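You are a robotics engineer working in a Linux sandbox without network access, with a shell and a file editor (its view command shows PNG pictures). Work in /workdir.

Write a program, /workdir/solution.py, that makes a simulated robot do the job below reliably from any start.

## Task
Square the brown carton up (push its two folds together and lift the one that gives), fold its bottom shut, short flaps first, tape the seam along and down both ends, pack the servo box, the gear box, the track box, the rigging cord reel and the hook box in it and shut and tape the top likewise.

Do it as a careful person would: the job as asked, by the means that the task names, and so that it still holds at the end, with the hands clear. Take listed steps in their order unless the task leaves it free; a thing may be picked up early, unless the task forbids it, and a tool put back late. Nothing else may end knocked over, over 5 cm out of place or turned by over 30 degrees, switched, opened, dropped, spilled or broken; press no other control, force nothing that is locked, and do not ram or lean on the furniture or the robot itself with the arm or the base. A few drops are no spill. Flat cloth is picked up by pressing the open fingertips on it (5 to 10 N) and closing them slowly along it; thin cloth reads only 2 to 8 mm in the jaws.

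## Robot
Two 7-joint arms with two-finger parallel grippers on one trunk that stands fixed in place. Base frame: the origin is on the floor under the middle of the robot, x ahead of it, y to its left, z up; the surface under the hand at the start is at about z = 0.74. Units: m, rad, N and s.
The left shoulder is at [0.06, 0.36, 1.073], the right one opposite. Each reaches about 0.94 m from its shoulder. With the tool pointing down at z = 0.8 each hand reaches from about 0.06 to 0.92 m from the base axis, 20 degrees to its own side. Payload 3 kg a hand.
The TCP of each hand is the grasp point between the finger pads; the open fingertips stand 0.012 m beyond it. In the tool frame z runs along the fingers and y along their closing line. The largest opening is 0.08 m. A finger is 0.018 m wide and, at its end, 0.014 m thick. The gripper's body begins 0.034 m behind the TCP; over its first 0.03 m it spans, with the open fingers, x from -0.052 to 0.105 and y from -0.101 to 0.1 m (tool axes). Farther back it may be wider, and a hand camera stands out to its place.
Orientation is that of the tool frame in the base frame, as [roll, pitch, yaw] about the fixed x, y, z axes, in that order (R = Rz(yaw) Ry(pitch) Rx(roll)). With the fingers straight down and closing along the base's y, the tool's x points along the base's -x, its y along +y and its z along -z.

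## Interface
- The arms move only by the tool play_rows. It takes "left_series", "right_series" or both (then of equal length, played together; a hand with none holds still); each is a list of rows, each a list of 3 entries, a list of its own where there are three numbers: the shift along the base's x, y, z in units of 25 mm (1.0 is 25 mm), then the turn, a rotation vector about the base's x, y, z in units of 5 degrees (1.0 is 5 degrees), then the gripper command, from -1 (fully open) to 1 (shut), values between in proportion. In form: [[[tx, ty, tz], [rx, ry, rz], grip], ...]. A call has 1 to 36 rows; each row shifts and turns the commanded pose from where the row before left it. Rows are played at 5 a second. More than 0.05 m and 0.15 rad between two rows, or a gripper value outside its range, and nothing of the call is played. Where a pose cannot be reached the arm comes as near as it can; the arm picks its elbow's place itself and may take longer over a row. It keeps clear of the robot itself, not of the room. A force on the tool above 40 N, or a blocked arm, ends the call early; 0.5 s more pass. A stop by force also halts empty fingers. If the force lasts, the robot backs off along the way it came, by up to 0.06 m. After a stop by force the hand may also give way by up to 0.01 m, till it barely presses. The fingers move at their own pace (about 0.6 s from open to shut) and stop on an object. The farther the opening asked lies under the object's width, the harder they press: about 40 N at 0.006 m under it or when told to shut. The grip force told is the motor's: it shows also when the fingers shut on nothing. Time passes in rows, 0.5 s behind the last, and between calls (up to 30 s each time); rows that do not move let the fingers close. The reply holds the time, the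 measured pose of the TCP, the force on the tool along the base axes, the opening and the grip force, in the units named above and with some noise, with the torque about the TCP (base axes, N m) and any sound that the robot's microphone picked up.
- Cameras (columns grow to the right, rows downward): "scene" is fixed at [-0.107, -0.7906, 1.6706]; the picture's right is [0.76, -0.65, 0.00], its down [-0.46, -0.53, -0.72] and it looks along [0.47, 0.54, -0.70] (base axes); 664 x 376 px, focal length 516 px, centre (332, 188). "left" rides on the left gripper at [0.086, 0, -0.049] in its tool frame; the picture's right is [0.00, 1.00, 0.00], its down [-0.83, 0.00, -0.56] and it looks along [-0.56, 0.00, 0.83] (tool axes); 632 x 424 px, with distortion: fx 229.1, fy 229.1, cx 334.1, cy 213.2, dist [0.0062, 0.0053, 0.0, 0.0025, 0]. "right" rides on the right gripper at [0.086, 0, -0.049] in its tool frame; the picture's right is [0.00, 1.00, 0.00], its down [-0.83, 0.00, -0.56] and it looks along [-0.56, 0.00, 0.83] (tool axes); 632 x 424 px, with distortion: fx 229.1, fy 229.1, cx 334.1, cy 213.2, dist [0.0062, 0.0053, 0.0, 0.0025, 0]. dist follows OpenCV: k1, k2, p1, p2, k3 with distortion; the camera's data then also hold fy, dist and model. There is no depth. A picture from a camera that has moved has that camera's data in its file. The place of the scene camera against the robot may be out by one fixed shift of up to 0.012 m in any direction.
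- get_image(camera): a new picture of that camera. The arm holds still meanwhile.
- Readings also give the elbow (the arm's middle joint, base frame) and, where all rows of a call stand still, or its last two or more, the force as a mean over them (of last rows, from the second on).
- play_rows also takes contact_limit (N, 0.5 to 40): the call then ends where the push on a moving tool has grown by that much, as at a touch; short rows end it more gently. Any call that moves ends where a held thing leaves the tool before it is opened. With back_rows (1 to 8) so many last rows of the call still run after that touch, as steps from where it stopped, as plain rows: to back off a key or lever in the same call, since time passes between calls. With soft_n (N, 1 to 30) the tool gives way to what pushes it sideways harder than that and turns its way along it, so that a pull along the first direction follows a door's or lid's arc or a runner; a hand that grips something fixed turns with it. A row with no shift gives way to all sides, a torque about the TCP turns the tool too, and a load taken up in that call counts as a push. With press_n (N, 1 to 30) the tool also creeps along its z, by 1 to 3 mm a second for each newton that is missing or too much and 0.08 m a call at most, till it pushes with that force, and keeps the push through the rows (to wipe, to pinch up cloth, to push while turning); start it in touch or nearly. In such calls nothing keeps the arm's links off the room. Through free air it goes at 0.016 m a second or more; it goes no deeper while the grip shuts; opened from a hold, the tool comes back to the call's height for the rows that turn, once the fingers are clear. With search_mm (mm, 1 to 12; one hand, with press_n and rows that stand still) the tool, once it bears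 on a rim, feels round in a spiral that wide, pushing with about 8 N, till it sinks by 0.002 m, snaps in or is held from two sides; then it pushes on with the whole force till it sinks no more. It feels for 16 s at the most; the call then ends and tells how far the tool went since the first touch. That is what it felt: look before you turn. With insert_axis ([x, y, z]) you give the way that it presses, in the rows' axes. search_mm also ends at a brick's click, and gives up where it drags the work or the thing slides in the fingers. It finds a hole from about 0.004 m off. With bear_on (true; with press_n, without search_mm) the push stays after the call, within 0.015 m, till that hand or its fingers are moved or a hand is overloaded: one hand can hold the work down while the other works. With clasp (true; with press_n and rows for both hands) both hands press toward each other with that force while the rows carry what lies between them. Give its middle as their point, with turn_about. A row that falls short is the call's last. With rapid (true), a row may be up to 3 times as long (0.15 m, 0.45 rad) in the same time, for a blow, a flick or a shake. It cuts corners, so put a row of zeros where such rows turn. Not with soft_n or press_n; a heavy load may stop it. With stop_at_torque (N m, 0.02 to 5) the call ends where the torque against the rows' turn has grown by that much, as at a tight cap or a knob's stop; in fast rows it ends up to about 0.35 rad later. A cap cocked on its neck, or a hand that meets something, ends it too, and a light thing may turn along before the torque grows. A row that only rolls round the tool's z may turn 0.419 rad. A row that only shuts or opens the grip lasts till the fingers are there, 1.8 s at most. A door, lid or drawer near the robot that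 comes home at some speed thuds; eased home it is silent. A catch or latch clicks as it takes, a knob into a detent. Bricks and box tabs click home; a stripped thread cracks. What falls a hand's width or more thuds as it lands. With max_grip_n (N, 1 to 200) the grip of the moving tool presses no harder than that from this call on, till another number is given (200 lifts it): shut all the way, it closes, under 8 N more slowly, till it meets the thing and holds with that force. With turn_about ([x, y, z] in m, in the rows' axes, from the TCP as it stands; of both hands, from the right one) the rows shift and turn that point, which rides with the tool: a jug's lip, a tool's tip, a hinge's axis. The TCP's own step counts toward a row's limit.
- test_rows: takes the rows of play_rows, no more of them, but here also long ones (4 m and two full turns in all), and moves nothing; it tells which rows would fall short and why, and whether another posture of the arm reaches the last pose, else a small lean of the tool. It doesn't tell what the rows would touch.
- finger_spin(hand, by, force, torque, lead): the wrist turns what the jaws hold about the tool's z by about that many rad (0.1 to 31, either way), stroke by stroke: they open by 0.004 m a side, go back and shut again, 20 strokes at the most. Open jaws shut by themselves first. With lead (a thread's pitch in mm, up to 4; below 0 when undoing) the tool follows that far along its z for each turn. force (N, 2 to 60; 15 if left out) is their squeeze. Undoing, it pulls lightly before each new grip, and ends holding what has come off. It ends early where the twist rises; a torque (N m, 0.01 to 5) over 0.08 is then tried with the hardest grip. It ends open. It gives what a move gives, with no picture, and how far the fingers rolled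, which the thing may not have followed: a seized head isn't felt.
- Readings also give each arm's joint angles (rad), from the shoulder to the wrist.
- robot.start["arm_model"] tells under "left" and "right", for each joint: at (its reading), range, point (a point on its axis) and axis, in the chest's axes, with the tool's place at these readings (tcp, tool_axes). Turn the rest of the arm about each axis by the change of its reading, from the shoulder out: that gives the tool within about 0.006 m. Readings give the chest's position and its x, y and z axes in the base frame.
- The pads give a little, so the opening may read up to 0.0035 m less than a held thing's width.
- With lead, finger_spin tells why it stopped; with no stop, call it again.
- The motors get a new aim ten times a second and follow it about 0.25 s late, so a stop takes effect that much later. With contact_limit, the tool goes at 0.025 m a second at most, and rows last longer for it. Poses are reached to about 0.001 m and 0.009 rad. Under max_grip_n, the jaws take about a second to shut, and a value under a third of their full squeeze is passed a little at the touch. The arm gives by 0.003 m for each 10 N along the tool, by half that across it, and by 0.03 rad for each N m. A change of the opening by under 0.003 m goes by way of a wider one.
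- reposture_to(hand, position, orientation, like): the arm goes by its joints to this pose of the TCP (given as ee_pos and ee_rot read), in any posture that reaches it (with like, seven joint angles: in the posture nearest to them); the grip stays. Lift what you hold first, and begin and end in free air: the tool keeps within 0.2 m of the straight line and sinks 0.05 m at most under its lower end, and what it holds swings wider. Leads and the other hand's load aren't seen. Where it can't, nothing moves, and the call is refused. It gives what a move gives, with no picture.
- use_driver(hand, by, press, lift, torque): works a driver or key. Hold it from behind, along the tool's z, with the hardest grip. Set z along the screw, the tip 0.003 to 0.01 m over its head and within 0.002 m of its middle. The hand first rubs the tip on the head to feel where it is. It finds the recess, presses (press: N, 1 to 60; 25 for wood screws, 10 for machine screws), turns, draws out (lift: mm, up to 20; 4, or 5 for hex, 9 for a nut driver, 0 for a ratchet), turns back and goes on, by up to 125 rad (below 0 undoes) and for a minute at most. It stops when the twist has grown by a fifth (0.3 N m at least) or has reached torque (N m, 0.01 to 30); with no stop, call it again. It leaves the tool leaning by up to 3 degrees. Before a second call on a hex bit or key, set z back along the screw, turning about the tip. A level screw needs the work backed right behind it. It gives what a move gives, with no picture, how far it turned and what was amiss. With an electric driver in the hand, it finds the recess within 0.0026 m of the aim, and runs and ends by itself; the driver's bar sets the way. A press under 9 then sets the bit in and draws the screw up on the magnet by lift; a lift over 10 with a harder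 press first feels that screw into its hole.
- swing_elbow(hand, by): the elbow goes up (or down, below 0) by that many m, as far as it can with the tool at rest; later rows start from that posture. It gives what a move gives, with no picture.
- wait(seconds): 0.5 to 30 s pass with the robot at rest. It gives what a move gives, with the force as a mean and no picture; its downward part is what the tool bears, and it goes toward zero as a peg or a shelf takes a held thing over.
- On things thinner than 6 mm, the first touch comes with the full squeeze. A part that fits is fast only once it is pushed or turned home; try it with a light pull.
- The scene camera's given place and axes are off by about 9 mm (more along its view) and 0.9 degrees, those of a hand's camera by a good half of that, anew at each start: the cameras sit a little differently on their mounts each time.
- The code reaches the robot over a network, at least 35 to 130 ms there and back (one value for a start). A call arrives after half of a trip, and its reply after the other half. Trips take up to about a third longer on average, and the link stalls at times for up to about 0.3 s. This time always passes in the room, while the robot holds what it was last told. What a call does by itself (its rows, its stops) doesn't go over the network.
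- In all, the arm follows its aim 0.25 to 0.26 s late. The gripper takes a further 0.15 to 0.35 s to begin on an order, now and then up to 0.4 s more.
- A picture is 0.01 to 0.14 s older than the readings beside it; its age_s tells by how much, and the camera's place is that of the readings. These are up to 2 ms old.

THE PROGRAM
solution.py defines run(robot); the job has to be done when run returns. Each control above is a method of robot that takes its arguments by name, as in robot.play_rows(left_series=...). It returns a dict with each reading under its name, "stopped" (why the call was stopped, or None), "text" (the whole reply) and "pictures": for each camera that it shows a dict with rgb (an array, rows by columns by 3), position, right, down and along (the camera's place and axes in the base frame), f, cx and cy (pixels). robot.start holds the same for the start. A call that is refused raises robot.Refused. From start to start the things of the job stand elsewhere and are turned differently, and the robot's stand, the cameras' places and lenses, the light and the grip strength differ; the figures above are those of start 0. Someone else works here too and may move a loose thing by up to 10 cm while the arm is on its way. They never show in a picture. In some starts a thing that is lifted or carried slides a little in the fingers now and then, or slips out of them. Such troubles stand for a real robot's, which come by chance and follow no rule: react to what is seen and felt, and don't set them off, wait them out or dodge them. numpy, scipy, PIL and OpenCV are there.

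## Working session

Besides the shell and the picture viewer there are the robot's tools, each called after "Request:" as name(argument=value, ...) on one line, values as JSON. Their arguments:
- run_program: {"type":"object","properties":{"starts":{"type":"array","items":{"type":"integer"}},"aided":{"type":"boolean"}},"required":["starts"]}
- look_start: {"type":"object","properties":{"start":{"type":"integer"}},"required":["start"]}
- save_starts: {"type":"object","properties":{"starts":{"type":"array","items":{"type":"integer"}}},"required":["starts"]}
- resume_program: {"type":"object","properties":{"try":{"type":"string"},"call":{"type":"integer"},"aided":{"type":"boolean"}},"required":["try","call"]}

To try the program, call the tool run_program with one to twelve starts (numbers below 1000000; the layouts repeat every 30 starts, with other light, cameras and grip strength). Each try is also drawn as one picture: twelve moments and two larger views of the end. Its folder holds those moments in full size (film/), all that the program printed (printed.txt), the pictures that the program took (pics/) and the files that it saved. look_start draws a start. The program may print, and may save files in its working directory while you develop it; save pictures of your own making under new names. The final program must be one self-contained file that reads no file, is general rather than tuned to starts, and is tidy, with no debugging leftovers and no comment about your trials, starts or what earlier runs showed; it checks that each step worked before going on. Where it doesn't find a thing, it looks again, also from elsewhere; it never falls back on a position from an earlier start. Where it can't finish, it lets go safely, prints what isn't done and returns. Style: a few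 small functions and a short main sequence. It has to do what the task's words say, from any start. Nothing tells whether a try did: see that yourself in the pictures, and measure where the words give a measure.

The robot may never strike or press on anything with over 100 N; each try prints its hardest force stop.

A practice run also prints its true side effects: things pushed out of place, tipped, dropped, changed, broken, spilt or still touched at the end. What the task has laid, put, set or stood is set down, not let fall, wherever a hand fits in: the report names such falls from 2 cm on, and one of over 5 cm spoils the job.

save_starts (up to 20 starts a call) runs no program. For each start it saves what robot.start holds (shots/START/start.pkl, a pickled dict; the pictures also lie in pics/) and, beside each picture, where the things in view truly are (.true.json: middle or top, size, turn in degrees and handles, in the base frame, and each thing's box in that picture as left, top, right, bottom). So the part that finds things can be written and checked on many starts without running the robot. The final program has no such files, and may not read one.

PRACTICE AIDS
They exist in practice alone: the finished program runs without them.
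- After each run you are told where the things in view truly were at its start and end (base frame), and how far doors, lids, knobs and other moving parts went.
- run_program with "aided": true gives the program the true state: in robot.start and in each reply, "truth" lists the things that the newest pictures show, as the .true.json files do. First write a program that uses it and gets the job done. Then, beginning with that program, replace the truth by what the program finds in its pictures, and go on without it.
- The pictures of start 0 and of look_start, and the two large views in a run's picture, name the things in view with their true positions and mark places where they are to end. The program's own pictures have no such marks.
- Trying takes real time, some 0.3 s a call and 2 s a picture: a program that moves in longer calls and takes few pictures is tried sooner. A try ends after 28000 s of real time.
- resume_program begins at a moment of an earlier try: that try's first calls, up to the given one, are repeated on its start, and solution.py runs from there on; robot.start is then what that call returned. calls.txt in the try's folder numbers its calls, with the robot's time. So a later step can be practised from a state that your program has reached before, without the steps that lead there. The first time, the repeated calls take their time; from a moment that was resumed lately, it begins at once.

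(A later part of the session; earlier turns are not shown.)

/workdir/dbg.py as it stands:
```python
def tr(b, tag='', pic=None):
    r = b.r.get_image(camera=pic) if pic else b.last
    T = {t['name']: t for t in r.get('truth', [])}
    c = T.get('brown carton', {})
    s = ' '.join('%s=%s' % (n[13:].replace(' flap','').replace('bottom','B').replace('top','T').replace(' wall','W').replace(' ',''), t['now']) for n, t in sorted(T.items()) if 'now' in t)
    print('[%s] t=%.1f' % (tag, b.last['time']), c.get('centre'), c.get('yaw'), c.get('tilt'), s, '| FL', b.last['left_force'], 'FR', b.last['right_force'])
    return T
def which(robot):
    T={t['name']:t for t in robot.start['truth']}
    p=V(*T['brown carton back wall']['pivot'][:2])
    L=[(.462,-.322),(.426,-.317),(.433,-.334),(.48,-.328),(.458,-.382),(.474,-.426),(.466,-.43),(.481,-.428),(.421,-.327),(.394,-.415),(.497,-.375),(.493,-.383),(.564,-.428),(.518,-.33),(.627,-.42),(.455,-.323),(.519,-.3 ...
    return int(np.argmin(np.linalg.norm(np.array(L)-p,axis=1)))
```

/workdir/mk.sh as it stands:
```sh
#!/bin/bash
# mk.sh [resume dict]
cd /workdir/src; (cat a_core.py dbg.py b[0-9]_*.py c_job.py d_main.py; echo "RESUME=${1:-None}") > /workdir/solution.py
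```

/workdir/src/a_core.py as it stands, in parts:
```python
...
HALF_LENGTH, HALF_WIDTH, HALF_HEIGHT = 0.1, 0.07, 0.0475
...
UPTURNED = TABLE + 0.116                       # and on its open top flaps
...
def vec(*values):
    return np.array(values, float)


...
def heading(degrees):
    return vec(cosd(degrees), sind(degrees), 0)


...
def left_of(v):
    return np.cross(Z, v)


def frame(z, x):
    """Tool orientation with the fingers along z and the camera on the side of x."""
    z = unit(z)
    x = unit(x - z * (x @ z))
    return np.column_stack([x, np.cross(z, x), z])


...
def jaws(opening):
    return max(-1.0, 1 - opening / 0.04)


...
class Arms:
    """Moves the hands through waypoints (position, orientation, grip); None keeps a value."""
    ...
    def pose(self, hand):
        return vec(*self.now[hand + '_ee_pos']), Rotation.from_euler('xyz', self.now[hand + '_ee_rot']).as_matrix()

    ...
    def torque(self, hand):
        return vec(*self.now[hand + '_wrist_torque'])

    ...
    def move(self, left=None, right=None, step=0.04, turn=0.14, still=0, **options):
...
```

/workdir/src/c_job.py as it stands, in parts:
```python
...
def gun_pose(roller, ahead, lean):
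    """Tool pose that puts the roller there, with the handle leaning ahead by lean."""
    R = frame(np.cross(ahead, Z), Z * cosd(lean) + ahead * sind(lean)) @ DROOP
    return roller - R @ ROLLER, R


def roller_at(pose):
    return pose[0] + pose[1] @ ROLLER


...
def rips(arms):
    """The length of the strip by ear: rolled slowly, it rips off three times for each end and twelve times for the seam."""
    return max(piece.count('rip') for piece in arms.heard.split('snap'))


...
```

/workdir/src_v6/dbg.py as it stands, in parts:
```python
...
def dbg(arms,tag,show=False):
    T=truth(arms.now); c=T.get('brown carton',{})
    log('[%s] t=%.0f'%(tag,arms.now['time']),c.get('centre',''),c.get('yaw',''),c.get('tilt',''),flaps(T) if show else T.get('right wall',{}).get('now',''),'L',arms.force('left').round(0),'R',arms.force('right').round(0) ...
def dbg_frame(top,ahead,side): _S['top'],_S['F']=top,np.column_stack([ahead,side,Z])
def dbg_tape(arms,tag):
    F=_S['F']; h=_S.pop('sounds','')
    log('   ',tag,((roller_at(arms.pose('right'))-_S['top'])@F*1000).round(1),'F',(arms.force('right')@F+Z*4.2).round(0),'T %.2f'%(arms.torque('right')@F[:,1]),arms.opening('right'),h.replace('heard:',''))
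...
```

```bash
cd /workdir && sed -n '420,760p' final_v2.py
```

```text
    return np.mean(lit & (((stronger > 1.15) & (brighter > 0.6)) | (brighter > 1.12)))


def find_carton(view, guesses):
    """The guess (a Carton) that fits the picture best, moved to where it shows."""
    best, least = None, 1.1
    for guess in guesses:
        thing, score = fit_outline(view, card_mask(view.rgb), CARTON[guess.state], guess)
        if guess.state == 'taped':
            score += 0.5 if taped_share(view, thing) > 0.5 else -1
        if score > least:
            best, least = Carton(*thing, guess.state), score
    return best


def blobs(layers, bridge):
    """The outlines of what shows in both layers, with gaps from glare and lettering bridged."""
    a, b = (cv2.morphologyEx(np.uint8(layer), cv2.MORPH_CLOSE, np.ones((bridge, bridge))) for layer in layers)
    return cv2.findContours(cv2.morphologyEx(a & b, cv2.MORPH_OPEN, np.ones((3, 3))), cv2.RETR_EXTERNAL, cv2.CHAIN_APPROX_SIMPLE)[0]


def find_block(view, colour, size, near, reach):
    """A block of this colour and about this size within reach of near: where its colour shows both at its foot and its top."""
    ground = grid(level(near, BOARD), X, reach, 0.001)
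    layers = [colour_mask(colours(view, ground + Z * up), colour) for up in (0, size[2])]
    best, least = None, np.inf
    for blob in (*blobs(layers, 7), *blobs(layers, 25)):
        corners = cv2.boxPoints(cv2.minAreaRect(blob))[:, ::-1] * 0.001
        short, long = sorted((level(corners[1] - corners[0]), level(corners[2] - corners[1])), key=np.linalg.norm)
        length, width = np.linalg.norm(long), np.linalg.norm(short)
        if size[0] - 0.018 < length < size[0] + 0.02 and size[2] - 0.008 < width < size[1] + 0.015:
            misfit = abs(length - size[0]) + abs(width - size[1]) + 0.1 * (1 - cv2.contourArea(blob) / length / width / 1e6)
            if misfit < least:
                along = max((long, short), key=lambda side: abs(unit(side)[1])) if size[0] < 1.2 * size[1] else long
                best, least = Thing(ground[0, 0] + level(corners.mean(0)), unit(along)), misfit
    return best


def find_disc(view, size, near, reach):
    """The flange of a standing reel: an evenly pale ring round a dark hole."""
    ground = grid(level(near, BOARD + size[2]), X, reach, 0.001)
    pale = np.float32(colours(view, ground).min(2)) + 8
    radius = np.hypot(*np.mgrid[-17:18, -17:18])
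    ring, hole = np.uint8((radius > 10) & (radius < 17)), np.exp(-(radius / 3) ** 2)
    scores = np.log(cv2.erode(pale, ring, borderValue=8) / cv2.filter2D(pale, -1, hole / hole.sum()))
    return Thing(ground[0, 0] + level(peak(scores)) * 0.001, Y) if scores.max() > 0.52 else None


def find_good(view, good, near, reach):
    found = find_disc(view, good.size, near, reach) if good.colour == 'yellow' else None
    found = found or find_block(view, good.colour, good.size, near, reach)
    return found and found._replace(along=found.along * np.sign(found.along @ heading(120)))


def overlook(outline, thing):
    """The point to look at, and the height over it from which the whole outline shows."""
    low, high = outline.min((0, 1)), outline.max((0, 1))
    return thing.middle + thing.along * (low[0] + high[0]) / 2 + Z * high[2], max(high - low) + 0.005


class Eyes:
    """Finds things with the hands' cameras."""

    VIEWPOINTS = ((0 * X, 0, 0), (0 * X, 25, 0.06), (0 * X, -25, 0.1), (-0.15 * Y, 0, 0.1), (0.15 * Y, 0, 0.1),
                  (-0.12 * X, 0, 0.1), (0.12 * X, 0, 0.1))    # shift, yaw, added height

    def __init__(self, arms):
        self.arms, self.errors, self.gains, self.view = arms, {}, {}, None

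    def picture(self, hand):
        return self.arms.robot.get_image(camera=hand)['pictures'][hand]

    def glance(self, hand):
        view = view_of(self.picture(hand), self.errors[hand])
        self.view = view._replace(rgb=np.uint8(np.clip(view.rgb * self.gains[hand], 0, 255)))
        return self.view

    def hover(self, hand, target, height, yaw=0, lean=15):
        """Brings the camera over the target, or as near to that as the arm reaches with ease."""
        camera = target + Z * height - heading(yaw) * height * sind(27 - lean) + 0.7 * homeward(hand, target, 0.62)
        R = rot(Z, yaw) @ rot(Y, lean) @ DOWN
        self.arms.one(hand, [(camera - R @ CAMERA, R, 1 if self.arms.grip[hand] == 1 else -1)], still=2)

    def calibrate(self, hand, target):
        pictures = []
        for yaw, lean, height in ((-60, 10, 0.3), (0, 30, 0.3), (60, 10, 0.3), (0, 0, 0.36)):
            self.hover(hand, target, height, yaw, lean)
            pictures.append(self.picture(hand))
        self.errors[hand], self.gains[hand] = mount_error(pictures, target), colour_gains(pictures)

    def search(self, hand, name, find, sight, guesses):
        """Looks from over each guess and then from round about; what shows off centre is looked at again."""
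        for shift, yaw, higher in self.VIEWPOINTS:
            places = [guess._replace(middle=guess.middle + shift) for guess in guesses]
            for place in places:
                target, height = sight(place)
                self.hover(hand, target, height + higher, yaw)
                found = find(self.glance(hand), places)
                if found and apart(sight(found)[0], target) > 0.04:
                    self.hover(hand, *sight(found), yaw)
                    found = find(self.glance(hand), [found] + [other for other in places if other[2:] != found[2:]])
                if found:
                    return found
        raise Trouble(f'the {name} is nowhere to be seen')

    def carton(self, hand, *guesses):
        return self.search(hand, 'carton', find_carton, lambda carton: overlook(CARTON[carton.state], carton), guesses)

    def outlined(self, name, colour, outline, guess):
        return self.search('right', name, lambda view, places: find_outline(view, colour, outline, places[0]),
                           lambda thing: overlook(outline, thing), [guess])

    def good(self, good, guess):
        return self.search('left', good.name, lambda view, places: find_good(view, good, places[0].middle, 0.22),
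                           lambda thing: (thing.middle, 0.26), [guess])


# ---------------------------------------------------------------- erecting and turning the carton

def square_up(arms, carton, goal):
    """Pushes the folds together, lifts the right one and bends the walls past square so that they rest square."""
    u = carton.along
    c = level(carton.middle, TABLE) - u * 0.003

    def lifter(along, up, lean=22, roll=12, yaw=0):
        """The right hand with the corner of one fingertip on the right fold."""
        R = rot(Z, -yaw) @ rot(u, roll) @ frame(-Z * cosd(lean) - u * sind(lean), -u)
        return c + u * along + Z * up - left_of(u) * 0.008 - R @ vec(-0.009, -0.025, TIP), R, jaws(0.05)

    def backer(along, up=0.0025, lean=0):
        """The left hand with the edge of its fingertips behind the left fold."""
        R = frame(-Z * cosd(lean) + u * sind(lean), u)
        return c + u * along + Z * up - R @ vec(-0.009, 0, TIP), R, jaws(0.04)

    def opening(angle, depth):
        depth *= np.interp(angle, [16, 24, 40], [1, 0.4, 0.13])
        return backer(0.1 - depth - 0.14 * (1 - cosd(angle))), lifter(-0.244 + depth, 0.14 * sind(angle) - 0.001)

    def raising(angle):
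        f, foot = np.interp(angle, [45, 84], [0, 1]), np.interp(angle, [45, 55], [-0.141, -0.21])
        return (backer(foot + 0.2 + max(-0.0015, 0.038 - 0.0685 * cosd(angle)), max(0.0025, 0.0685 * sind(angle) - 0.048)),
                lifter(foot - 0.14 * cosd(angle) - 0.0025 + 0.002 * f, 0.14 * sind(angle) - 0.001 - 0.003 * f,
                       22 - 22 * f, 12 + 3 * f, 45 * f))

    def leaning(angle, press):
        """The other fingertip bears on the upper wall, so that the lower one holds on the table."""
        return lifter(-0.2105 - 0.14 * cosd(angle) + 0.009 * cosd(angle) / sind(angle),
                      0.14 * sind(angle) - 0.001 - press, 0, 10, 45)

    beside = backer(0.111, 0.0035, 20), lifter(-0.248, 0.004)
    arms.pairs([[shifted(p, Z * up) for p in beside] for up in (0.12, 0.06)])
    arms.pairs([beside], step=0.005, contact_limit=10)
    arms.move([backer(0.103, 0.0035, 20), backer(0.101)], step=0.003)
    depth = 0.011
    for _ in range(4):
        arms.pairs([opening(2, depth)], step=0.003, still=2)
        if arms.clamping() > 27:
            break
        depth += min(29 - arms.clamping(), 12) / 2000
    require(arms.clamping() > 22, 'the folds are not between the fingers')
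    arms.pairs([opening(a, depth) for a in (3, 4, 5, 6, 8, 10, 12, 14, 16, 20, 24)], step=0.02, still=2)
    if not 2 < arms.clamping() < 19:
        arms.pairs([opening(a, depth * 0.4) for a in (16, 8, 2)] + [beside], step=0.005)
        raise Trouble('the fold did not give')
    arms.pairs([opening(a, depth) for a in (28, 32, 36, 40, 45)], step=0.02, still=2)
    arms.pairs([raising(a) for a in (*range(46, 56), *range(58, 89, 2))], step=0.02, still=2)
    arms.move(right=[leaning(88, 0.003)], turn=0.03, still=2)
    arms.move([arms.by('left', u * 0.01), arms.by('left', u * 0.03 + Z * 0.04), arms.by('left', u * 0.15 + Z * 0.2)],
              [leaning(92, 0.003), leaning(96, 0.003)], step=0.02)
    arms.move(right=[leaning(a, 0.003) for a in range(99, 136, 3)], step=0.02, still=10)
    arms.move(right=[leaning(a, 0.001) for a in range(135, 89, -3)], step=0.02, still=2)
    arms.move(right=[arms.by('right', Z * 0.004 - u * 0.006), arms.by('right', Z * 0.03 - u * 0.03)], step=0.005)


def on_wall(middle, inward, reach, line, tilt, camera):
    """Pose with both fingertips on a wall; line rolls the hand about inward, camera is 1 above and -1 below."""
    below = rot(inward * np.sign(inward[1]), line) @ -Z
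    z = inward * cosd(tilt) + below * sind(tilt)
    tips = middle - inward * (reach + 0.009 * abs(sind(tilt)))
    return tips - z * TIP, frame(z, -camera * below), jaws(0.052)


def carry(arms, poses, steps, force):
    """Clamps the carton between both hands with this force, takes it through poses(share of the way, gap) and lets go."""
    arms.pairs([[shifted(p, Z * 0.1) for p in poses(0, 0.022)]])
    arms.pairs([poses(0, 0.022), poses(0, 0.006)], step=0.005, contact_limit=10)
    for gap in np.arange(0, -0.009, -0.001):
        arms.pairs([poses(0, gap)], step=0.003, still=2)
        if arms.clamping() > 6:
            break
    require(arms.clamping() > 6, 'the carton is not between the hands')
    shares = np.linspace(0, 1, steps + 1)
    try:
        for i in range(0, steps, 4):
            gap = max(gap - np.clip(force - arms.clamping(), -4, 4) / 4000, -0.012)
            arms.pairs([poses(f, gap) for f in shares[i:i + 5]], step=0.02, still=2, contact_limit=12)
            require(arms.clamping() > 2, 'the carton has left the hands')
    except Trouble:
        if arms.now['stopped'] and i + 4 < steps:
            arms.pairs([poses(f, gap) for f in shares[i::-1]], step=0.02, contact_limit=12)
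        raise
    finally:
        arms.spread(0.025)


def upturn(arms, carton, goal):
    """Rolls the lying carton onto its top flaps, with its length along y."""
    c, u = carton[:2]

    def poses(f, gap, roll_ahead=0):
        roll, lift = np.interp(f, [0.05, 0.95], [0, 90]), np.interp(f, [0, 0.05, 0.95, 1], [0, 0.012, 0.012, 0])
        axis = heading(np.interp(roll, [0, 90], [bearing(u), 90]))
        middle = level(c + (goal.middle - c) * roll / 90, TABLE + 0.0735 * cosd(roll) + 0.116 * sind(roll) + lift)
        middle += rot(axis, roll) @ (Z * 0.04 + left_of(axis) * 0.012)
        return (on_wall(middle, -axis, 0.103 + gap, roll - 27 + roll_ahead, 22 + 13 * f, -1),
                on_wall(middle, axis, 0.103 + gap, roll - 27, 50 - 15 * f, 1))

    arms.pairs([[shifted(p, Z * 0.15) for p in poses(0, 0.03, 45)]])
    carry(arms, poses, 20, 8)


def turn_over(arms, carton, goal):
    """Rolls the carton from its top flaps onto its taped bottom, with its length along x."""
    c, u = carton[:2]

    def poses(f, gap):
        roll = np.interp(f, [0.15, 0.9], [0, 180])
        height = np.interp(f, [0, 0.15, 0.75, 0.9, 0.975, 1], [UPTURNED, 0.911, 0.911, 0.88, UPRIGHT + 0.01, UPRIGHT + 0.002])
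        middle = level(c + (goal.middle - c) * min(f / 0.15, 1), height)
        axis = heading(90 + np.interp(f, [0, 0.15, 0.75, 0.95], [bearing(u), -10, -10, 0]))
        tilt = np.interp(roll, [0, 90, 135, 180], [55, 0, -10, -36])
        return [on_wall(middle, inward, 0.0715 + gap, roll, tilt, -1) for inward in (-axis, axis)]

    arms.set_elbow('left', 0.7)
    carry(arms, poses, 40, 10)


def slide(arms, carton, goal):
    """Pinches a standing long flap and slides the carton to the goal."""

    def pinch(f):
        along = heading(np.interp(f, [0, 1], [bearing(carton.along), bearing(goal.along)]))
        p = carton.middle + level(goal.middle - carton.middle) * f - left_of(along) * 0.0715
        return p + Z * 0.095, frame(-Z, -along)

    p, R = pinch(0)
    arms.move(right=[(p + Z * 0.05, R, jaws(0.05))])
    arms.move(right=[(p,)], step=0.005, contact_limit=6)
    arms.squeeze('right', 1)
    try:
        require(arms.opening('right') > 0.0012, 'the flap is not in the fingers')
        arms.move(right=[pinch(f) for f in np.linspace(0.1, 1, 10)], step=0.015, turn=0.07, still=2)
    finally:
        arms.squeeze('right', jaws(0.04))


# ---------------------------------------------------------------- folding

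def on_flap(hinge, inward, angle, reach, tilt, opening, gap=0.0):
    """Pose with the fingertips on the outside of a flap folded in by angle, reach from its hinge."""
    z = inward * cosd(tilt) - Z * sind(tilt)
    normal = inward * cosd(angle) - Z * sind(angle)
    tips = hinge + reach * (inward * sind(angle) + Z * cosd(angle))
    tips -= normal * (0.003 + gap + 0.009 * abs(sind(angle - tilt)))
    return tips - z * TIP, frame(z, Z * inward[1]), jaws(opening)


def fold_pair(arms, poses, slow, furthest, gap, seconds):
    """Both hands fold two opposite flaps together and hold them there to set the creases."""
    arms.pairs([[shifted(p, Z * 0.09) for p in poses(0, 0.04)]])
    arms.pairs([poses(0, 0.025), poses(0, 0.005)], step=0.005, contact_limit=8)
    arms.pairs([poses(a, 0) for a in range(0, slow[0], 5)], step=0.008)
    for angle in slow:
        arms.pairs([poses(angle, 0)])
        for _ in range(8):
            if max(np.linalg.norm(arms.force(h)) for h in HANDS) > 21:
                arms.wait(0.5)
    arms.pairs([poses(a, 0) for a in range(slow[-1], furthest, 5)], step=0.008)
    arms.pairs([poses(furthest, gap)], step=0.003, still=2)
    arms.wait(seconds)
    arms.pairs([poses(a, 0) for a in range(furthest, 19, -10)] + [poses(0, 0.02)], step=0.015)


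def fold_short_flaps(arms, carton, goal):
    c, u = carton[:2]

    def poses(angle, gap):
        reach = np.interp(angle, [0, 60, 90, 135], [0.035, 0.03, 0.027, 0.022])
        tilt = np.interp(angle, [100, 135], [30, 46])
        return [on_flap(c + out * HALF_LENGTH + Z * 0.0425, -out, angle, reach, tilt, 0.06, gap) for out in (u, -u)]

    fold_pair(arms, poses, [10], 135, -0.0075, 20)


def fold_long_flaps(arms, carton, goal):
    """They wedge on the edges of the short flaps at first, and get past them only slowly."""
    c, side = carton.middle, left_of(carton.along)

    def poses(angle, gap):
        reach = np.interp(angle, [0, 40, 90], [0.055, 0.05, 0.035])
        return [on_flap(c + out * HALF_WIDTH + Z * 0.046, -out, angle, reach, tilt, 0.076, gap)
                for out, tilt in ((side, 65), (-side, 38))]

    fold_pair(arms, poses, range(12, 39, 2), 90, -0.002, 4)


# ---------------------------------------------------------------- taping

def gun_pose(roller, ahead, lean):
    """Tool pose that puts the roller there, with the handle leaning ahead by lean."""
    R = frame(np.cross(ahead, Z), Z * cosd(lean) + ahead * sind(lean)) @ DROOP
    return roller - R @ ROLLER, R


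def roller_at(pose):
    return pose[0] + pose[1] @ ROLLER


def holds_gun(arms):
    return arms.grip['right'] == 1 and 0.018 < arms.opening('right') < 0.027


def gun_grasp(gun, up=0.0):
    c, u = gun
    return c - u * 0.039 - left_of(u) * 0.016 + Z * (up - 0.002), frame(-Z, -u)


def take_gun(arms, eyes, gun):
    arms.move(right=[(*gun_grasp(gun, 0.07), jaws(0.06))], still=1)
    seen = find_outline(eyes.glance('right'), 'red', GUN, gun)
    require(seen and apart(seen.middle, gun.middle) < 0.02, 'the tape gun has been moved')
    arms.move(right=[gun_grasp(gun)], step=0.005, contact_limit=8)
    arms.squeeze('right', 1, 14)
    require(holds_gun(arms), 'the handle is not in the fingers')


def lift_gun(arms, gun):
    """The gun is too head-heavy for the pads alone: lightly held, it tips till its handle rests against the hand."""
    arms.move(right=[gun_grasp(gun, 0.085)], step=0.008, still=3)
    arms.squeeze('right', 1)
    arms.move(right=[gun_grasp(gun, 0.27)], step=0.03)
```

```bash
cd /workdir && sed -n '760,1100p' final_v2.py; wc final_v2.py; cat t_240.py t_grip.py; cat src/dbg.py
```

```text
    arms.move(right=[gun_grasp(gun, 0.27)], step=0.03)


def return_gun(arms, gun):
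    """Tells whether the gun was still in the hand."""
    held = holds_gun(arms)
    if held:
        here = arms.aim['right'][0]
        with suppress(Trouble):
            arms.move(right=[(level(here, max(here[2] + 0.06, 0.99)),)])
        arms.move(right=[gun_grasp(gun, 0.27), gun_grasp(gun, 0.085)])
        with suppress(Trouble):
            arms.move(right=[gun_grasp(gun, 0.001)], step=0.005, still=2, contact_limit=15, max_grip_n=14)
    arms.squeeze('right', jaws(0.05))
    return held


def rips(arms):
    """The length of the strip by ear: rolled slowly, it rips off three times for each end and twelve times for the seam."""
    return max(piece.count('rip') for piece in arms.heard.split('snap'))


def roll_to_height(arms, z):
    """It pauses first, since rips in quick succession sound as one."""
    arms.move(right=[(), (), arms.by('right', Z * (z - roller_at(arms.pose('right'))[2]))], step=0.003)


def roll_on_wall(arms, top, inward, give, laid, stages):
    """Rolls to each depth under the top while the rips due there are lacking, and presses till they come.

    The wrist's torque tells the roller's force more finely than the force reading does.
    """
    lever = np.cross(roller_at(arms.pose('right')) - arms.pose('right')[0], -inward)
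    free = arms.torque('right')
    for depth, due in stages:
        if rips(arms) >= laid + due:
            continue
        roll_to_height(arms, top[2] - depth)
        firm = 0
        for _ in range(6):
            force = (arms.torque('right') - free) @ lever / (lever @ lever)
            if rips(arms) >= laid + due or force > 4.6 or firm == 2:
                break
            firm += force > 3.3
            arms.move(right=[arms.by('right', inward * max(5 - force, 1) * give)], step=0.003, still=1)
    return rips(arms) >= laid + 3


def tape_seam(arms, carton):
    """One strip up the far end, along the seam and down the near end, while the left hand holds the carton."""
    c, u = carton[:2]
    top, ahead, side = c + Z * HALF_HEIGHT, -u, left_of(u)

    def gun(along, up, lean):
        return gun_pose(top + ahead * along + Z * up, ahead, lean)

    def roll_on_top(along, lean, still=0):
        goal = level(top + ahead * along, roller_at(arms.pose('right'))[2])
        arms.move(right=[gun_pose(goal, ahead, lean)], step=0.0025, still=still, press_n=8, insert_axis=[0, 0, -1])

    def astride(up):
        return top + ahead * 0.072 + Z * (up + 0.013), frame(-Z - ahead * 0.14, ahead), jaws(0.056)

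    def sideways(up):
        return shifted(on_flap(top + u * 0.035 + side * HALF_WIDTH - Z * 0.003, -side, 90, 0.022, 70, 0.06), Z * up)

    aside = gun_pose(top - side * 0.22 + Z * 0.1, ahead, 50)
    arms.move([astride(0.1), astride(0.05)], [aside, gun_pose(top - side * 0.16 + u * 0.03 + Z * 0.07, ahead, 15)])
    arms.move([astride(-0.005)], step=0.005, still=2)
    arms.move(right=[gun(-0.128, 0.05, 5), gun(-0.128, -0.044, 5), gun(-0.12, -0.044, 5)], step=0.025, still=2)
    arms.heard = ''
    far = roll_on_wall(arms, top, ahead, 0.0013, 0, ((0.044, 1), (0.0405, 1), (0.037, 1), (0.028, 2), (0.01, 3)))
    roll_to_height(arms, top[2] - 0.004)
    arms.move(right=[gun(-0.117, 0, 5), gun(-0.113, 0.014, 8), gun(-0.102, 0.02, 10), gun(-0.095, 0.016, 10)], step=0.006)
    roll_on_top(-0.094, 10, 8)
    roll_on_top(-0.06, 10)
    require(rips(arms), 'the tape did not take hold')
    arms.move([astride(0.02)], step=0.01)
    arms.move([shifted(astride(0.03), side * 0.2), shifted(sideways(0.08), side * 0.15)])
    roll_on_top(0.075, 20)
    arms.move([sideways(0.05), sideways(0.01)])
    arms.move([sideways(-0.006)], step=0.004, still=2)
    roll_on_top(0.095, 20)
    arms.move(right=[arms.by('right', Z * 0.005)], step=0.004, still=1)
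    arms.aim_here('right')
    seam = rips(arms)
    arms.move(right=[gun(0.112, 0.014, 25), gun(0.125, 0.006, 62), gun(0.12, -0.007, 62)], step=0.006, turn=0.1, still=2)
    near = roll_on_wall(arms, top, u, 0.0008, seam, ((0.008, 1), (0.027, 2), (0.0385, 3), (0.042, 3), (0.045, 3)))
    end, arms.heard = roller_at(arms.aim['right']) + ahead * 0.002, ''
    arms.move(right=[gun_pose(end, ahead, 62)])
    for lean in range(41, 28, -3):
        arms.move(right=[gun_pose(end, ahead, lean)], step=0.005)
        if 'snap' in arms.heard:
            break
    arms.move(right=[arms.by('right', ahead * 0.02)], step=0.004)
    arms.move(right=[gun(0.14, 0.06, 25)], step=0.02)
    arms.move([sideways(0.03)], step=0.01)
    arms.move([shifted(sideways(0.15), side * 0.15)], [aside])
    require(far and seam >= 14 and near, 'the tape did not run off all the way')


# ---------------------------------------------------------------- packing

def room_lacking(place, carton):
    """How far the carton's left wall reaches into the room that the hand needs at this place."""
    c, u = place
    hand = min((c + u * along + left_of(u) * across)[1] for along in (-0.052, 0.105) for across in (-0.1, 0.1))
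    return carton.middle[1] + HALF_WIDTH + 0.02 - hand


def finger_room(good, place, others):
    """How far the good and the open fingers beside it stay from the other goods, given as (size, place)."""
    length, width = good.size[0] / 2 - 0.005, good.size[1] / 2
    spots = [(a, b) for a in (-length, 0, length) for b in (0.005 - width, width - 0.005)]
    spots += [(a, side * (width + b)) for a in (-0.009, 0.009) for side in (-1, 1) for b in (0.012, 0.032)]
    points = place[0] + np.array(spots) @ [place[1], left_of(place[1])]
    return min(((np.abs((points - c) @ np.column_stack([u, left_of(u)])) - vec(*size[:2]) / 2).max(1).min()
                for size, (c, u) in others), default=1)


def draw_clear(arms, good, place, others, board):
    """Draws the good by its top to the nearest place that has room for the fingers, rather inward on the board."""
    shifts = grid(0 * X, X, 0.04, 0.005).reshape(-1, 3)
    shift = min(shifts, key=lambda s: np.linalg.norm(s) + 0.3 * apart(place.middle + s, board.middle)
                - 10 * min(finger_room(good, shifted(place, s), others), 0.008))
    arms.move([good_grasp(good, place, 0.14), (*good_grasp(good, place, 0.035), jaws(0.004))], still=2)
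    with suppress(Trouble):
        arms.move([good_grasp(good, place, 0.012)], step=0.0015, contact_limit=3)
    arms.move([arms.by('left', shift * 1.5)], step=0.003, still=1, press_n=4)
    arms.move([arms.by('left', Z * 0.01), arms.by('left', Z * 0.15)])


def holds_good(arms):
    return arms.grip['left'] == 1 and arms.opening('left') > 0.015


def good_grasp(good, place, up=0.0):
    return level(place.middle, BOARD + good.size[2] - 0.005 + up), frame(-Z, place.along)


def take_good(arms, eyes, good, place):
    arms.move([good_grasp(good, place, 0.14), (*good_grasp(good, place, 0.04), jaws(good.size[1] + 0.021))], still=1)
    seen = find_good(eyes.glance('left'), good, place.middle, 0.08)
    require(seen and apart(seen.middle, place.middle) < 0.016, f'the {good.name} has been moved')
    place = place._replace(middle=(place.middle + seen.middle) / 2)
    arms.move([good_grasp(good, place, 0.028), good_grasp(good, place)], step=0.005, contact_limit=6)
    arms.squeeze('left', 1)
    require(holds_good(arms), f'the {good.name} is not in the fingers')
    arms.move([good_grasp(good, place, 0.185)], step=0.03)


def put_in(arms, good, carton):
    """The hand is wider than the carton, so it goes down as far as the flaps allow."""
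    c, u = carton[:2]
    above, slot = c + Z * 0.163, c + u * good.slot[0] + left_of(u) * good.slot[1] + Z * 0.088
    arms.move([(above, frame(-Z, left_of(u)))], step=0.03)
    arms.move([(slot + homeward('left', slot, 0.8),)], step=0.005, contact_limit=6)
    require(holds_good(arms), f'the {good.name} has slipped')
    arms.squeeze('left', jaws(arms.opening('left') + 0.01))
    arms.move([(above,)])


def put_back(arms, good, place):
    if holds_good(arms):
        arms.move([(level(arms.aim['left'][0], 0.96),), good_grasp(good, place, 0.185), good_grasp(good, place, 0.03)])
        with suppress(Trouble):
            arms.move([good_grasp(good, place)], step=0.005, contact_limit=6)
    arms.squeeze('left', jaws(good.size[1] + 0.021))


# ---------------------------------------------------------------- the job

class Job:
    """The steps of the job; each looks at what came of it and tries again where it has to."""

    def __init__(self, robot):
        self.arms = Arms(robot)
        self.eyes = Eyes(self.arms)
        self.mishaps = Trouble, robot.Refused
        self.carton = self.foot = self.spot = self.board = self.gun = self.gun_home = None

    def attempt(self, act, *arguments):
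        try:
            act(*arguments)
            return True
        except self.mishaps as mishap:
            print('Mishap:', mishap)
            self.arms.retreat()
            return False

    def survey(self):
        """The leaflet stands behind the middle of the work place: it tells where to look for the rest and where there is room."""
        self.arms.park()
        for hand, y in zip(HANDS, (0.1, -0.12)):
            require(any(self.attempt(self.eyes.calibrate, hand, vec(x, y, TABLE)) for x in (0.5, 0.44, 0.56)),
                    f'the {hand} camera cannot be set')
            self.arms.park(hand)
        foot = self.foot = self.eyes.outlined('leaflet', 'white', LEAFLET, Thing(vec(0.73, -0.2, TABLE), X)).middle
        self.spot = vec(np.clip(0.485, foot[0] - 0.255, foot[0] - 0.17), foot[1] + 0.045, TABLE)
        self.gun = Thing(foot + vec(-0.19, -0.29, 0.035), X)
        self.board = Thing(level(foot + vec(-0.21, 0.315, 0), BOARD), Y)
        self.carton = self.eyes.carton('right', Carton(foot + vec(-0.19, 0.085, 0), Y, 'flat'))

    def change(self, act, state, middle=None, along=None):
        """Has act bring the carton into this state, at this place if one is given."""
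        for _ in range(5):
            before = self.carton
            goal = Carton(before.middle if middle is None else middle, before.along if along is None else along, state)
            self.arms.park()
            smooth = self.attempt(act, self.arms, before, goal)
            self.arms.park()
            self.carton = self.eyes.carton('right', *((goal, before) if smooth else (before, goal)))
            if self.carton.state == state and (smooth or act in (square_up, upturn, turn_over)):
                return
        raise Trouble(f'five tries at making the carton "{state}" went wrong')

    def shift(self, place, along):
        for _ in range(3):
            if apart(self.carton.middle, place) > 0.015 or self.carton.along @ along < cosd(6):
                self.change(slide, self.carton.state, level(place, self.carton.middle[2]), along)

    def erect(self):
        self.change(square_up, 'tube', self.carton.middle - self.carton.along * 0.11)
        self.change(upturn, 'open', level(self.spot, UPTURNED), Y)

    def taping_place(self):
        """Far enough out, and turned far enough, for the right arm not to be cramped at the carton's near end."""
        room = np.interp(self.carton.middle[2], [UPRIGHT, UPTURNED], [0.166, 0.148])
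        place = vec(np.clip(0.53, self.spot[0], self.foot[0] - room), self.spot[1] + 0.005, TABLE)
        return place, heading(np.interp(place[1], [-0.225, -0.085], [29, 37]))

    def fold(self):
        self.shift(self.spot, Y)
        self.change(fold_short_flaps, 'half')
        self.shift(*self.taping_place())
        self.change(fold_long_flaps, 'roof')

    def use_gun(self, arms, carton, goal):
        try:
            if not holds_gun(arms):
                self.gun = self.eyes.outlined('tape gun', 'red', GUN, self.gun)
                take_gun(arms, self.eyes, self.gun)
                self.gun_home = self.gun_home or self.gun
                lift_gun(arms, self.gun)
            carton = self.eyes.carton('left', carton)
            require(holds_gun(arms), 'the tape gun has slipped')
            tape_seam(arms, carton)
        finally:
            home = self.gun_home or self.gun
            if return_gun(arms, home):
                self.gun, self.gun_home = home, None

    def tape(self):
        self.change(self.use_gun, 'taped')

    def fetch(self, good, waiting):
        place = self.eyes.good(good, self.board)
        others = [(other.size, find_good(self.eyes.view, other, place.middle, 0.15)) for other in waiting if other != good]
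        others = [other for other in others if other[1]]
        lacking = room_lacking(place, self.carton)
        crowded = 0 < lacking < 0.13
        if crowded:
            self.shift(self.carton.middle - Y * (lacking + 0.02), X)
            self.arms.park()
        try:
            for _ in range(3):
                if finger_room(good, place, others) < 0.002:
                    draw_clear(self.arms, good, place, others, self.board)
                    place = self.eyes.good(good, place)
            take_good(self.arms, self.eyes, good, place)
            if crowded:
                self.shift(self.spot, X)
                self.arms.park()
            put_in(self.arms, good, self.carton)
        except self.mishaps:
            put_back(self.arms, good, place)
            raise

    def pack(self):
        self.change(turn_over, 'open', level(self.spot, UPRIGHT), X)
        waiting, tried = list(GOODS), []
        while waiting:
            good = min(waiting, key=lambda good: tried.count(good) // 2)
            require(tried.count(good) < 6, 'left out: ' + ', '.join(good.name for good in waiting))
            tried.append(good)
            self.shift(self.spot, X)
            self.arms.park()
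            released, before = self.attempt(self.fetch, good, waiting), self.carton
            self.arms.park()
            self.carton = self.eyes.carton('right', before)
            seen = find_good(self.eyes.view, good, self.carton.middle, 0.11)
            if seen or released and apart(before.middle, self.carton.middle) < 0.015:
                waiting.remove(good)


def run(robot):
    job = Job(robot)
    steps = [('finding the carton', job.survey), ('squaring it up', job.erect), ('folding its bottom', job.fold),
             ('taping its bottom', job.tape), ('packing it', job.pack), ('folding its top', job.fold),
             ('taping its top', job.tape)]
    with suppress(*job.mishaps):
        while steps and job.attempt(steps[0][1]):
            steps.pop(0)
        job.arms.park()
    print('Not done: ' + ', '.join(name for name, _ in steps) if steps else 'The carton is packed and taped.')
 1064  6267 50600 final_v2.py
def run(robot):
    arms=Arms(robot); arms.grip['right']=1; arms.grip['left']=-1
    old=globals()['dbg_move']
    def noisy(a,joints=False):
        old(a,joints); h=[l for l in a.now['text'].splitlines() if l.startswith('heard')]
        if h: log('      t=%.1f'%a.now['time'],h)
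    globals()['dbg_move']=noisy
    try: tape_seam(arms,Carton(vec(0.5083,-0.12329999999999999,UPTURNED),heading(34.6),'roof'))
    except Trouble as e: print(e)
    arms.park('left')
    u=heading(34.6); c=vec(0.5083,-0.12329999999999999,UPTURNED+.02)
    for cam,z,x in ((c-u*.24+Z*.1,u*.5-Z*.85,Z),):
        pass
def run(robot):
    r=robot.play_rows(right_series=[[[0,0,0],[0,0,0],1]]*8,left_series=[[[0,0,0],[0,0,0],1]]*8)
    print('GRIP',r['left_finger_force'],r['right_finger_force'])
import pickle
np.set_printoptions(precision=4, suppress=True, linewidth=160)
_log=open('log.txt','w'); _trace=open('trace.pkl','wb'); _S=dict(seen={},heard=0)
def log(*a): print(*a,file=_log,flush=True)
def truth(r): return {t['name'].replace('brown carton ',''): t for t in r.get('truth', [])}
def flaps(T): return ' '.join('%s=%.0f'%(n[0]+n.split()[1][0].upper(),t['now']) for n,t in sorted(T.items()) if 'now' in t and abs(t['now'])>3 and abs(t['now']-90)>1.5)
def dbg_things(arms,T):
    for n,t in T.items():
        if 'now' in t or 'centre' not in t: continue
        c=vec(*t['centre']); near=min(np.linalg.norm(arms.pose(h)[0]-c) for h in HANDS)<(.24 if n=='brown carton' else .09)
        old=_S['seen'].get(n); _S['seen'][n]=c,near
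        if old and np.linalg.norm(c-old[0])>.008 and not near and not old[1]: log('  MOVED t=%.0f'%arms.now['time'],n,old[0],c)
def dbg_move(arms,joints=False):
    _S['sounds']=(_S.get('sounds','')+''.join(l for l in arms.now['text'].splitlines() if l.startswith('heard')))[-80:]
    pickle.dump({k:v for k,v in arms.now.items() if k not in('pictures',)},_trace); _trace.flush()
    dbg_things(arms,truth(arms.now))
    if arms.now['left_elbow'][1]>_S.get('wall',.6)-.12: log('  ELBOW t=%.0f'%arms.now['time'],arms.now['left_elbow'])
    if joints: log('  posture t=%.0f'%arms.now['time'],*(np.round(arms.now[h+'_joint angles'][:3],2) for h in HANDS))
    extra=[l[:200] for l in arms.now['text'].split('\n') if not l.startswith(('time','left_','right_','chest','left joints','right joints','stops so','heard: rip'))]
    if extra or arms.now['stopped']: log('  TXT t=%.0f'%arms.now['time'],extra)
def dbg(arms,tag,show=False):
    T=truth(arms.now); c=T.get('brown carton',{})
    log('[%s] t=%.0f'%(tag,arms.now['time']),c.get('centre',''),c.get('yaw',''),c.get('tilt',''),flaps(T) if show else T.get('right wall',{}).get('now',''),'L',arms.force('left').round(0),'R',arms.force('right').round(0))
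def dbg_frame(top,ahead,side): _S['top'],_S['F']=top,np.column_stack([ahead,side,Z])
def dbg_tape(arms,tag):
    F=_S['F']; h=_S.pop('sounds','')
    log('   ',tag,((roller_at(arms.pose('right'))-_S['top'])@F*1000).round(1),'F',(arms.force('right')@F+Z*4.2).round(0),'T %.2f'%(arms.torque('right')@F[:,1]),arms.opening('right'),h.replace('heard:',''))
def true_pose(T,kind,c0,u0):
    if kind in CARTON:
        t=T['brown carton']; u=heading(t['yaw']); c=vec(*t['centre'])
        if kind=='tube' and 'back wall' in T: c=vec(*T['back wall']['centre'])*.7+c*.3
        if kind not in('flat','tube'):
            if 'inside' in T: c=vec(*T['inside']['top'])
            else: c=min((c+s*np.cross(Z,u)*.0715 for s in(1,-1)),key=lambda q:np.linalg.norm((q-c0)[:2]))
    else:
        t=T[{'tape gun':'red tape gun'}.get(kind,kind)]; u=heading(t['yaw']); c=vec(*t['centre'])
        if 'reel' in kind: u=u0
        if kind=='leaflet': u=np.cross(u*np.sign(u[1]),Z); c=c-u*.0965
    return c,u*np.sign(u@u0)
dbg_log=log
_S['scores']=[]; _S['n']=0
def dbg_score(*a): _S['scores'].append(' '.join(x if isinstance(x,str) else '%.2f'%x for x in a if x is not False))
def dbg_picture(eyes,hand,reply):
    _S['T']=truth(reply); dbg_things(eyes.arms,_S['T']); _S['n']+=1; _S['scores'].clear(); _S['hand']=hand
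    pickle.dump(dict(kind='',hand=hand,T=_S['T'],error=eyes.errors.get(hand),time=eyes.arms.now['time'],tool=eyes.arms.pose(hand),pic={k:(cv2.imencode('.png',v)[1] if k=='rgb' else v) for k,v in reply['pictures'][hand].items()}),open('look%02d.pkl'%_S['n'],'wb'))
def dbg_found(eyes,name,found):
    e=''; kind=getattr(found,'state',name)
    if found and name=='leaflet': _S['wall']=found.middle[1]+.815
    if found:
        try: c,u=true_pose(_S['T'],kind,*found[:2]); e='err %.1f %.1f %.1f'%((found.middle-c)@u*1000,(found.middle-c)@left_of(u)*1000,bearing(rot(Z,-bearing(u))@found.along))
        except KeyError: pass
    log('LOOK%d t=%.0f'%(_S['n'],eyes.arms.now['time']),_S['hand'][0],kind,found and '%.3f %.3f %.0f'%(*found.middle[:2],bearing(found.along)),e,'|',', '.join(_S['scores']),flaps(_S['T']) if kind in('tube','half','roof','taped') else '')
def dbg_steps(job,steps):
    if not RESUME: return steps
    job.eyes.errors={h:vec(*e)/1000 for h,e in zip(HANDS,RESUME['cal'])}; job.eyes.gains={h:np.ones(3) for h in HANDS}; job.foot=foot=vec(*RESUME['foot'],TABLE)
    job.spot=vec(np.clip(0.485,foot[0]-0.255,foot[0]-0.17),foot[1]+0.045,TABLE); job.gun=Thing(foot+vec(-0.19,-0.29,0.035),X); job.board=Thing(level(foot+vec(-0.21,0.315,0),BOARD),Y)
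    x,y,z,a,state=RESUME['carton']; job.arms.park(); job.carton=job.eyes.carton('right',Carton(vec(x,y,z),heading(a),state))
    return steps[RESUME['step']:]
```

```bash
cd /workdir && cat > t_tap.py <<'EOF'
def run(robot):
    arms=Arms(robot); arms.grip['right']=1; arms.grip['left']=-1
    c,u=vec(0.5083,-0.1233,UPTURNED),heading(34.6)
    top, ahead, side = c + Z * HALF_HEIGHT, -u, left_of(u)
    dbg_frame(top, ahead, side)
    def gun(along, up, lean): return gun_pose(top + ahead * along + Z * up, ahead, lean)
    def astride(up): return top + ahead * 0.072 + Z * (up + 0.013), frame(-Z - ahead * 0.14, ahead), jaws(0.056)
    aside = gun_pose(top - side * 0.22 + Z * 0.1, ahead, 50)
    arms.move([astride(0.1), astride(0.05)], [aside, gun_pose(top - side * 0.16 + u * 0.03 + Z * 0.07, ahead, 15)])
    arms.move([astride(-0.005)], step=0.005, still=2)
    arms.move(right=[gun(-0.135, 0.05, 5), gun(-0.135, -0.044, 5)], step=0.025, still=2)
    arms.move(right=[gun(-0.12, -0.044, 5)], step=0.004, still=2)
    lever = np.cross(roller_at(arms.pose('right')) - arms.pose('right')[0], -ahead); free=arms.torque('right'); arms.heard=''
    def show(tag):
        f=(arms.torque('right') - free) @ lever / (lever @ lever)
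        dbg_tape(arms,'%s %.1f'%(tag,f)); dbg(arms,'')
    show('start')
    for up,due in ((-0.044,1),(-0.028,2),(-0.01,3)):
        arms.move(right=[gun(-0.118, up, 5)], step=0.003, still=2); show('at %.3f'%up)
        for a,b in ((-.116,-.110),(-.116,-.106),(-.120,-.106),(-.126,-.106),(-.135,-.104)):
            if rips(arms)>=due: break
            arms.move(right=[gun(a, up, 5)], step=0.005, still=1)
            arms.move(right=[gun(b, up, 5)], step=0.045, still=2); show('tap %.3f %.3f'%(a,b))
            arms.move(right=[gun(-0.118, up, 5)], step=0.005, still=1); show('  back')
EOF
./mt.sh t_tap.py; cat mt.sh
```

```text
#!/bin/bash
cd /workdir; ./mk.sh; cat $1 >> solution.py
```

Request:
resume_program(try="069_start240", call=122, aided=true)

```text
start 240: the program ran to its end; ended at 360 s after 52 calls; force stops 0; side effects: kit carton back bottom is still touched; kit carton front bottom is still touched; parcel gun is still touched; picture: runs/072_start240/film.png
truly, at the start (base frame, m): servo box middle [0.422, 0.191, 0.759], turned -87.0 degrees; brown carton inside top [0.384, -0.091, 0.813], turned -81.0 degrees; gear box middle [0.421, 0.091, 0.758], turned -96.0 degrees; track box middle [0.332, 0.184, 0.76], turned -94.0 degrees; rigging cord reel middle [0.33, 0.082, 0.76], turned 89.0 degrees; hook box middle [0.508, 0.125, 0.761], turned -85.0 degrees; brown carton back top flap middle [0.526, -0.21, 0.751], turned to 0.0 degrees (shut 90.0, open 0.0); leaflet middle [0.75, -0.175, 0.873], turned -90.0 degrees; brown carton right top flap middle [0.527, -0.24, 0.744], turned to -0.0 degrees (shut 90.0, open 0.0); brown carton back wall middle [0.446, -0.223, 0.751], turned to 178.0 degrees (shut 90.0, open 0.0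); yellow duster middle [0.585, 0.359, 0.756]; brown carton right wall middle [0.451, -0.253, 0.744], turned to 2.0 degrees (shut 90.0, open 0.0); blue bench towel middle [0.445, 0.39, 0.756]; red tape gun middle [0.467, -0.464, 0.775], turned -1.0 degrees; brown carton back bottom flap middle [0.365, -0.236, 0.751], turned to 0.0 degrees (shut 90.0, open 0.0); brown carton front top flap middle [0.504, -0.072, 0.742], turned to 0.0 degrees (shut 90.0, open 0.0)
truly, at the end (base frame, m): brown carton middle [0.467, -0.065, 0.856], turned -145.0 degrees; servo box middle [0.422, 0.191, 0.759], turned -87.0 degrees; brown carton inside top [0.508, -0.124, 0.896], turned -145.0 degrees; gear box middle [0.451, 0.093, 0.758], turned -97.0 degrees; track box middle [0.332, 0.184, 0.76], turned -94.0 degrees; rigging cord reel middle [0.33, 0.082, 0.76], turned 89.0 degrees; hook box middle [0.508, 0.125, 0.761], turned -85.0 degrees; brown carton right bottom flap middle [0.453, -0.162, 0.898], turned to 89.6 degrees (shut 90.0, open 0.0); brown carton right wall middle [0.424, -0.182, 0.856], turned to 89.6 degrees (shut 90.0, open 0.0); red tape gun middle [0.636, -0.034, 1.033], turned 11.0 degrees; brown carton back bottom flap middle [0.528, -0.154, 0.903], turned to 89.3 degrees (shut 90.0, open 0.0); brown carton front bottom flap middle [0.487, -0.094, 0.902], turned to 89.6 degrees (shut 90.0, open 0.0); brown carton back wall middle [0.548, -0.183, 0.856], turned to 90.4 degrees (shut 90.0, open 0.0); brown carton left bottom flap middle [0.562, -0.086, 0.898], turned to 89.7 degrees (shut 90.0, open 0.0); brown carton right top flap middle [0.424, -0.182, 0.779], turned to -0.0 degrees (shut 90.0, open 0.0); brown carton back top flap middle [0.548, -0.183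, 0.775], turned to 0.3 degrees (shut 90.0, open 0.0)
truly, parts that move: brown carton back top flap turns from 90 (shut) to 0 (open) degrees: 0 at the start, 0 to 0.5 on the way, 0.3 at the end; brown carton right top flap turns from 90 (shut) to 0 (open) degrees: -0 at the start, -0 to -0 on the way, -0 at the end; brown carton back wall turns from 90 (shut) to 0 (open) degrees: 178 at the start, 90.3 to 178 on the way, 90.4 at the end; brown carton right wall turns from 90 (shut) to 0 (open) degrees: 2 at the start, 2 to 89.7 on the way, 89.6 at the end; brown carton back bottom flap turns from 90 (shut) to 0 (open) degrees: 0 at the start, 0 to 89.3 on the way, 89.3 at the end; brown carton front top flap turns from 90 (shut) to 0 (open) degrees: 0 at the start, 0 to 0 on the way, 0 at the end; brown carton front bottom flap turns from 90 (shut) to 0 (open) degrees: 46.3 at the start, 46.3 to 89.6 on the way, 89.6 at the end; brown carton left bottom flap turns from 90 (shut) to 0 (open) degrees: 86.8 at the start, 86.8 to 89.7 on the way, 89.7 at the end
```

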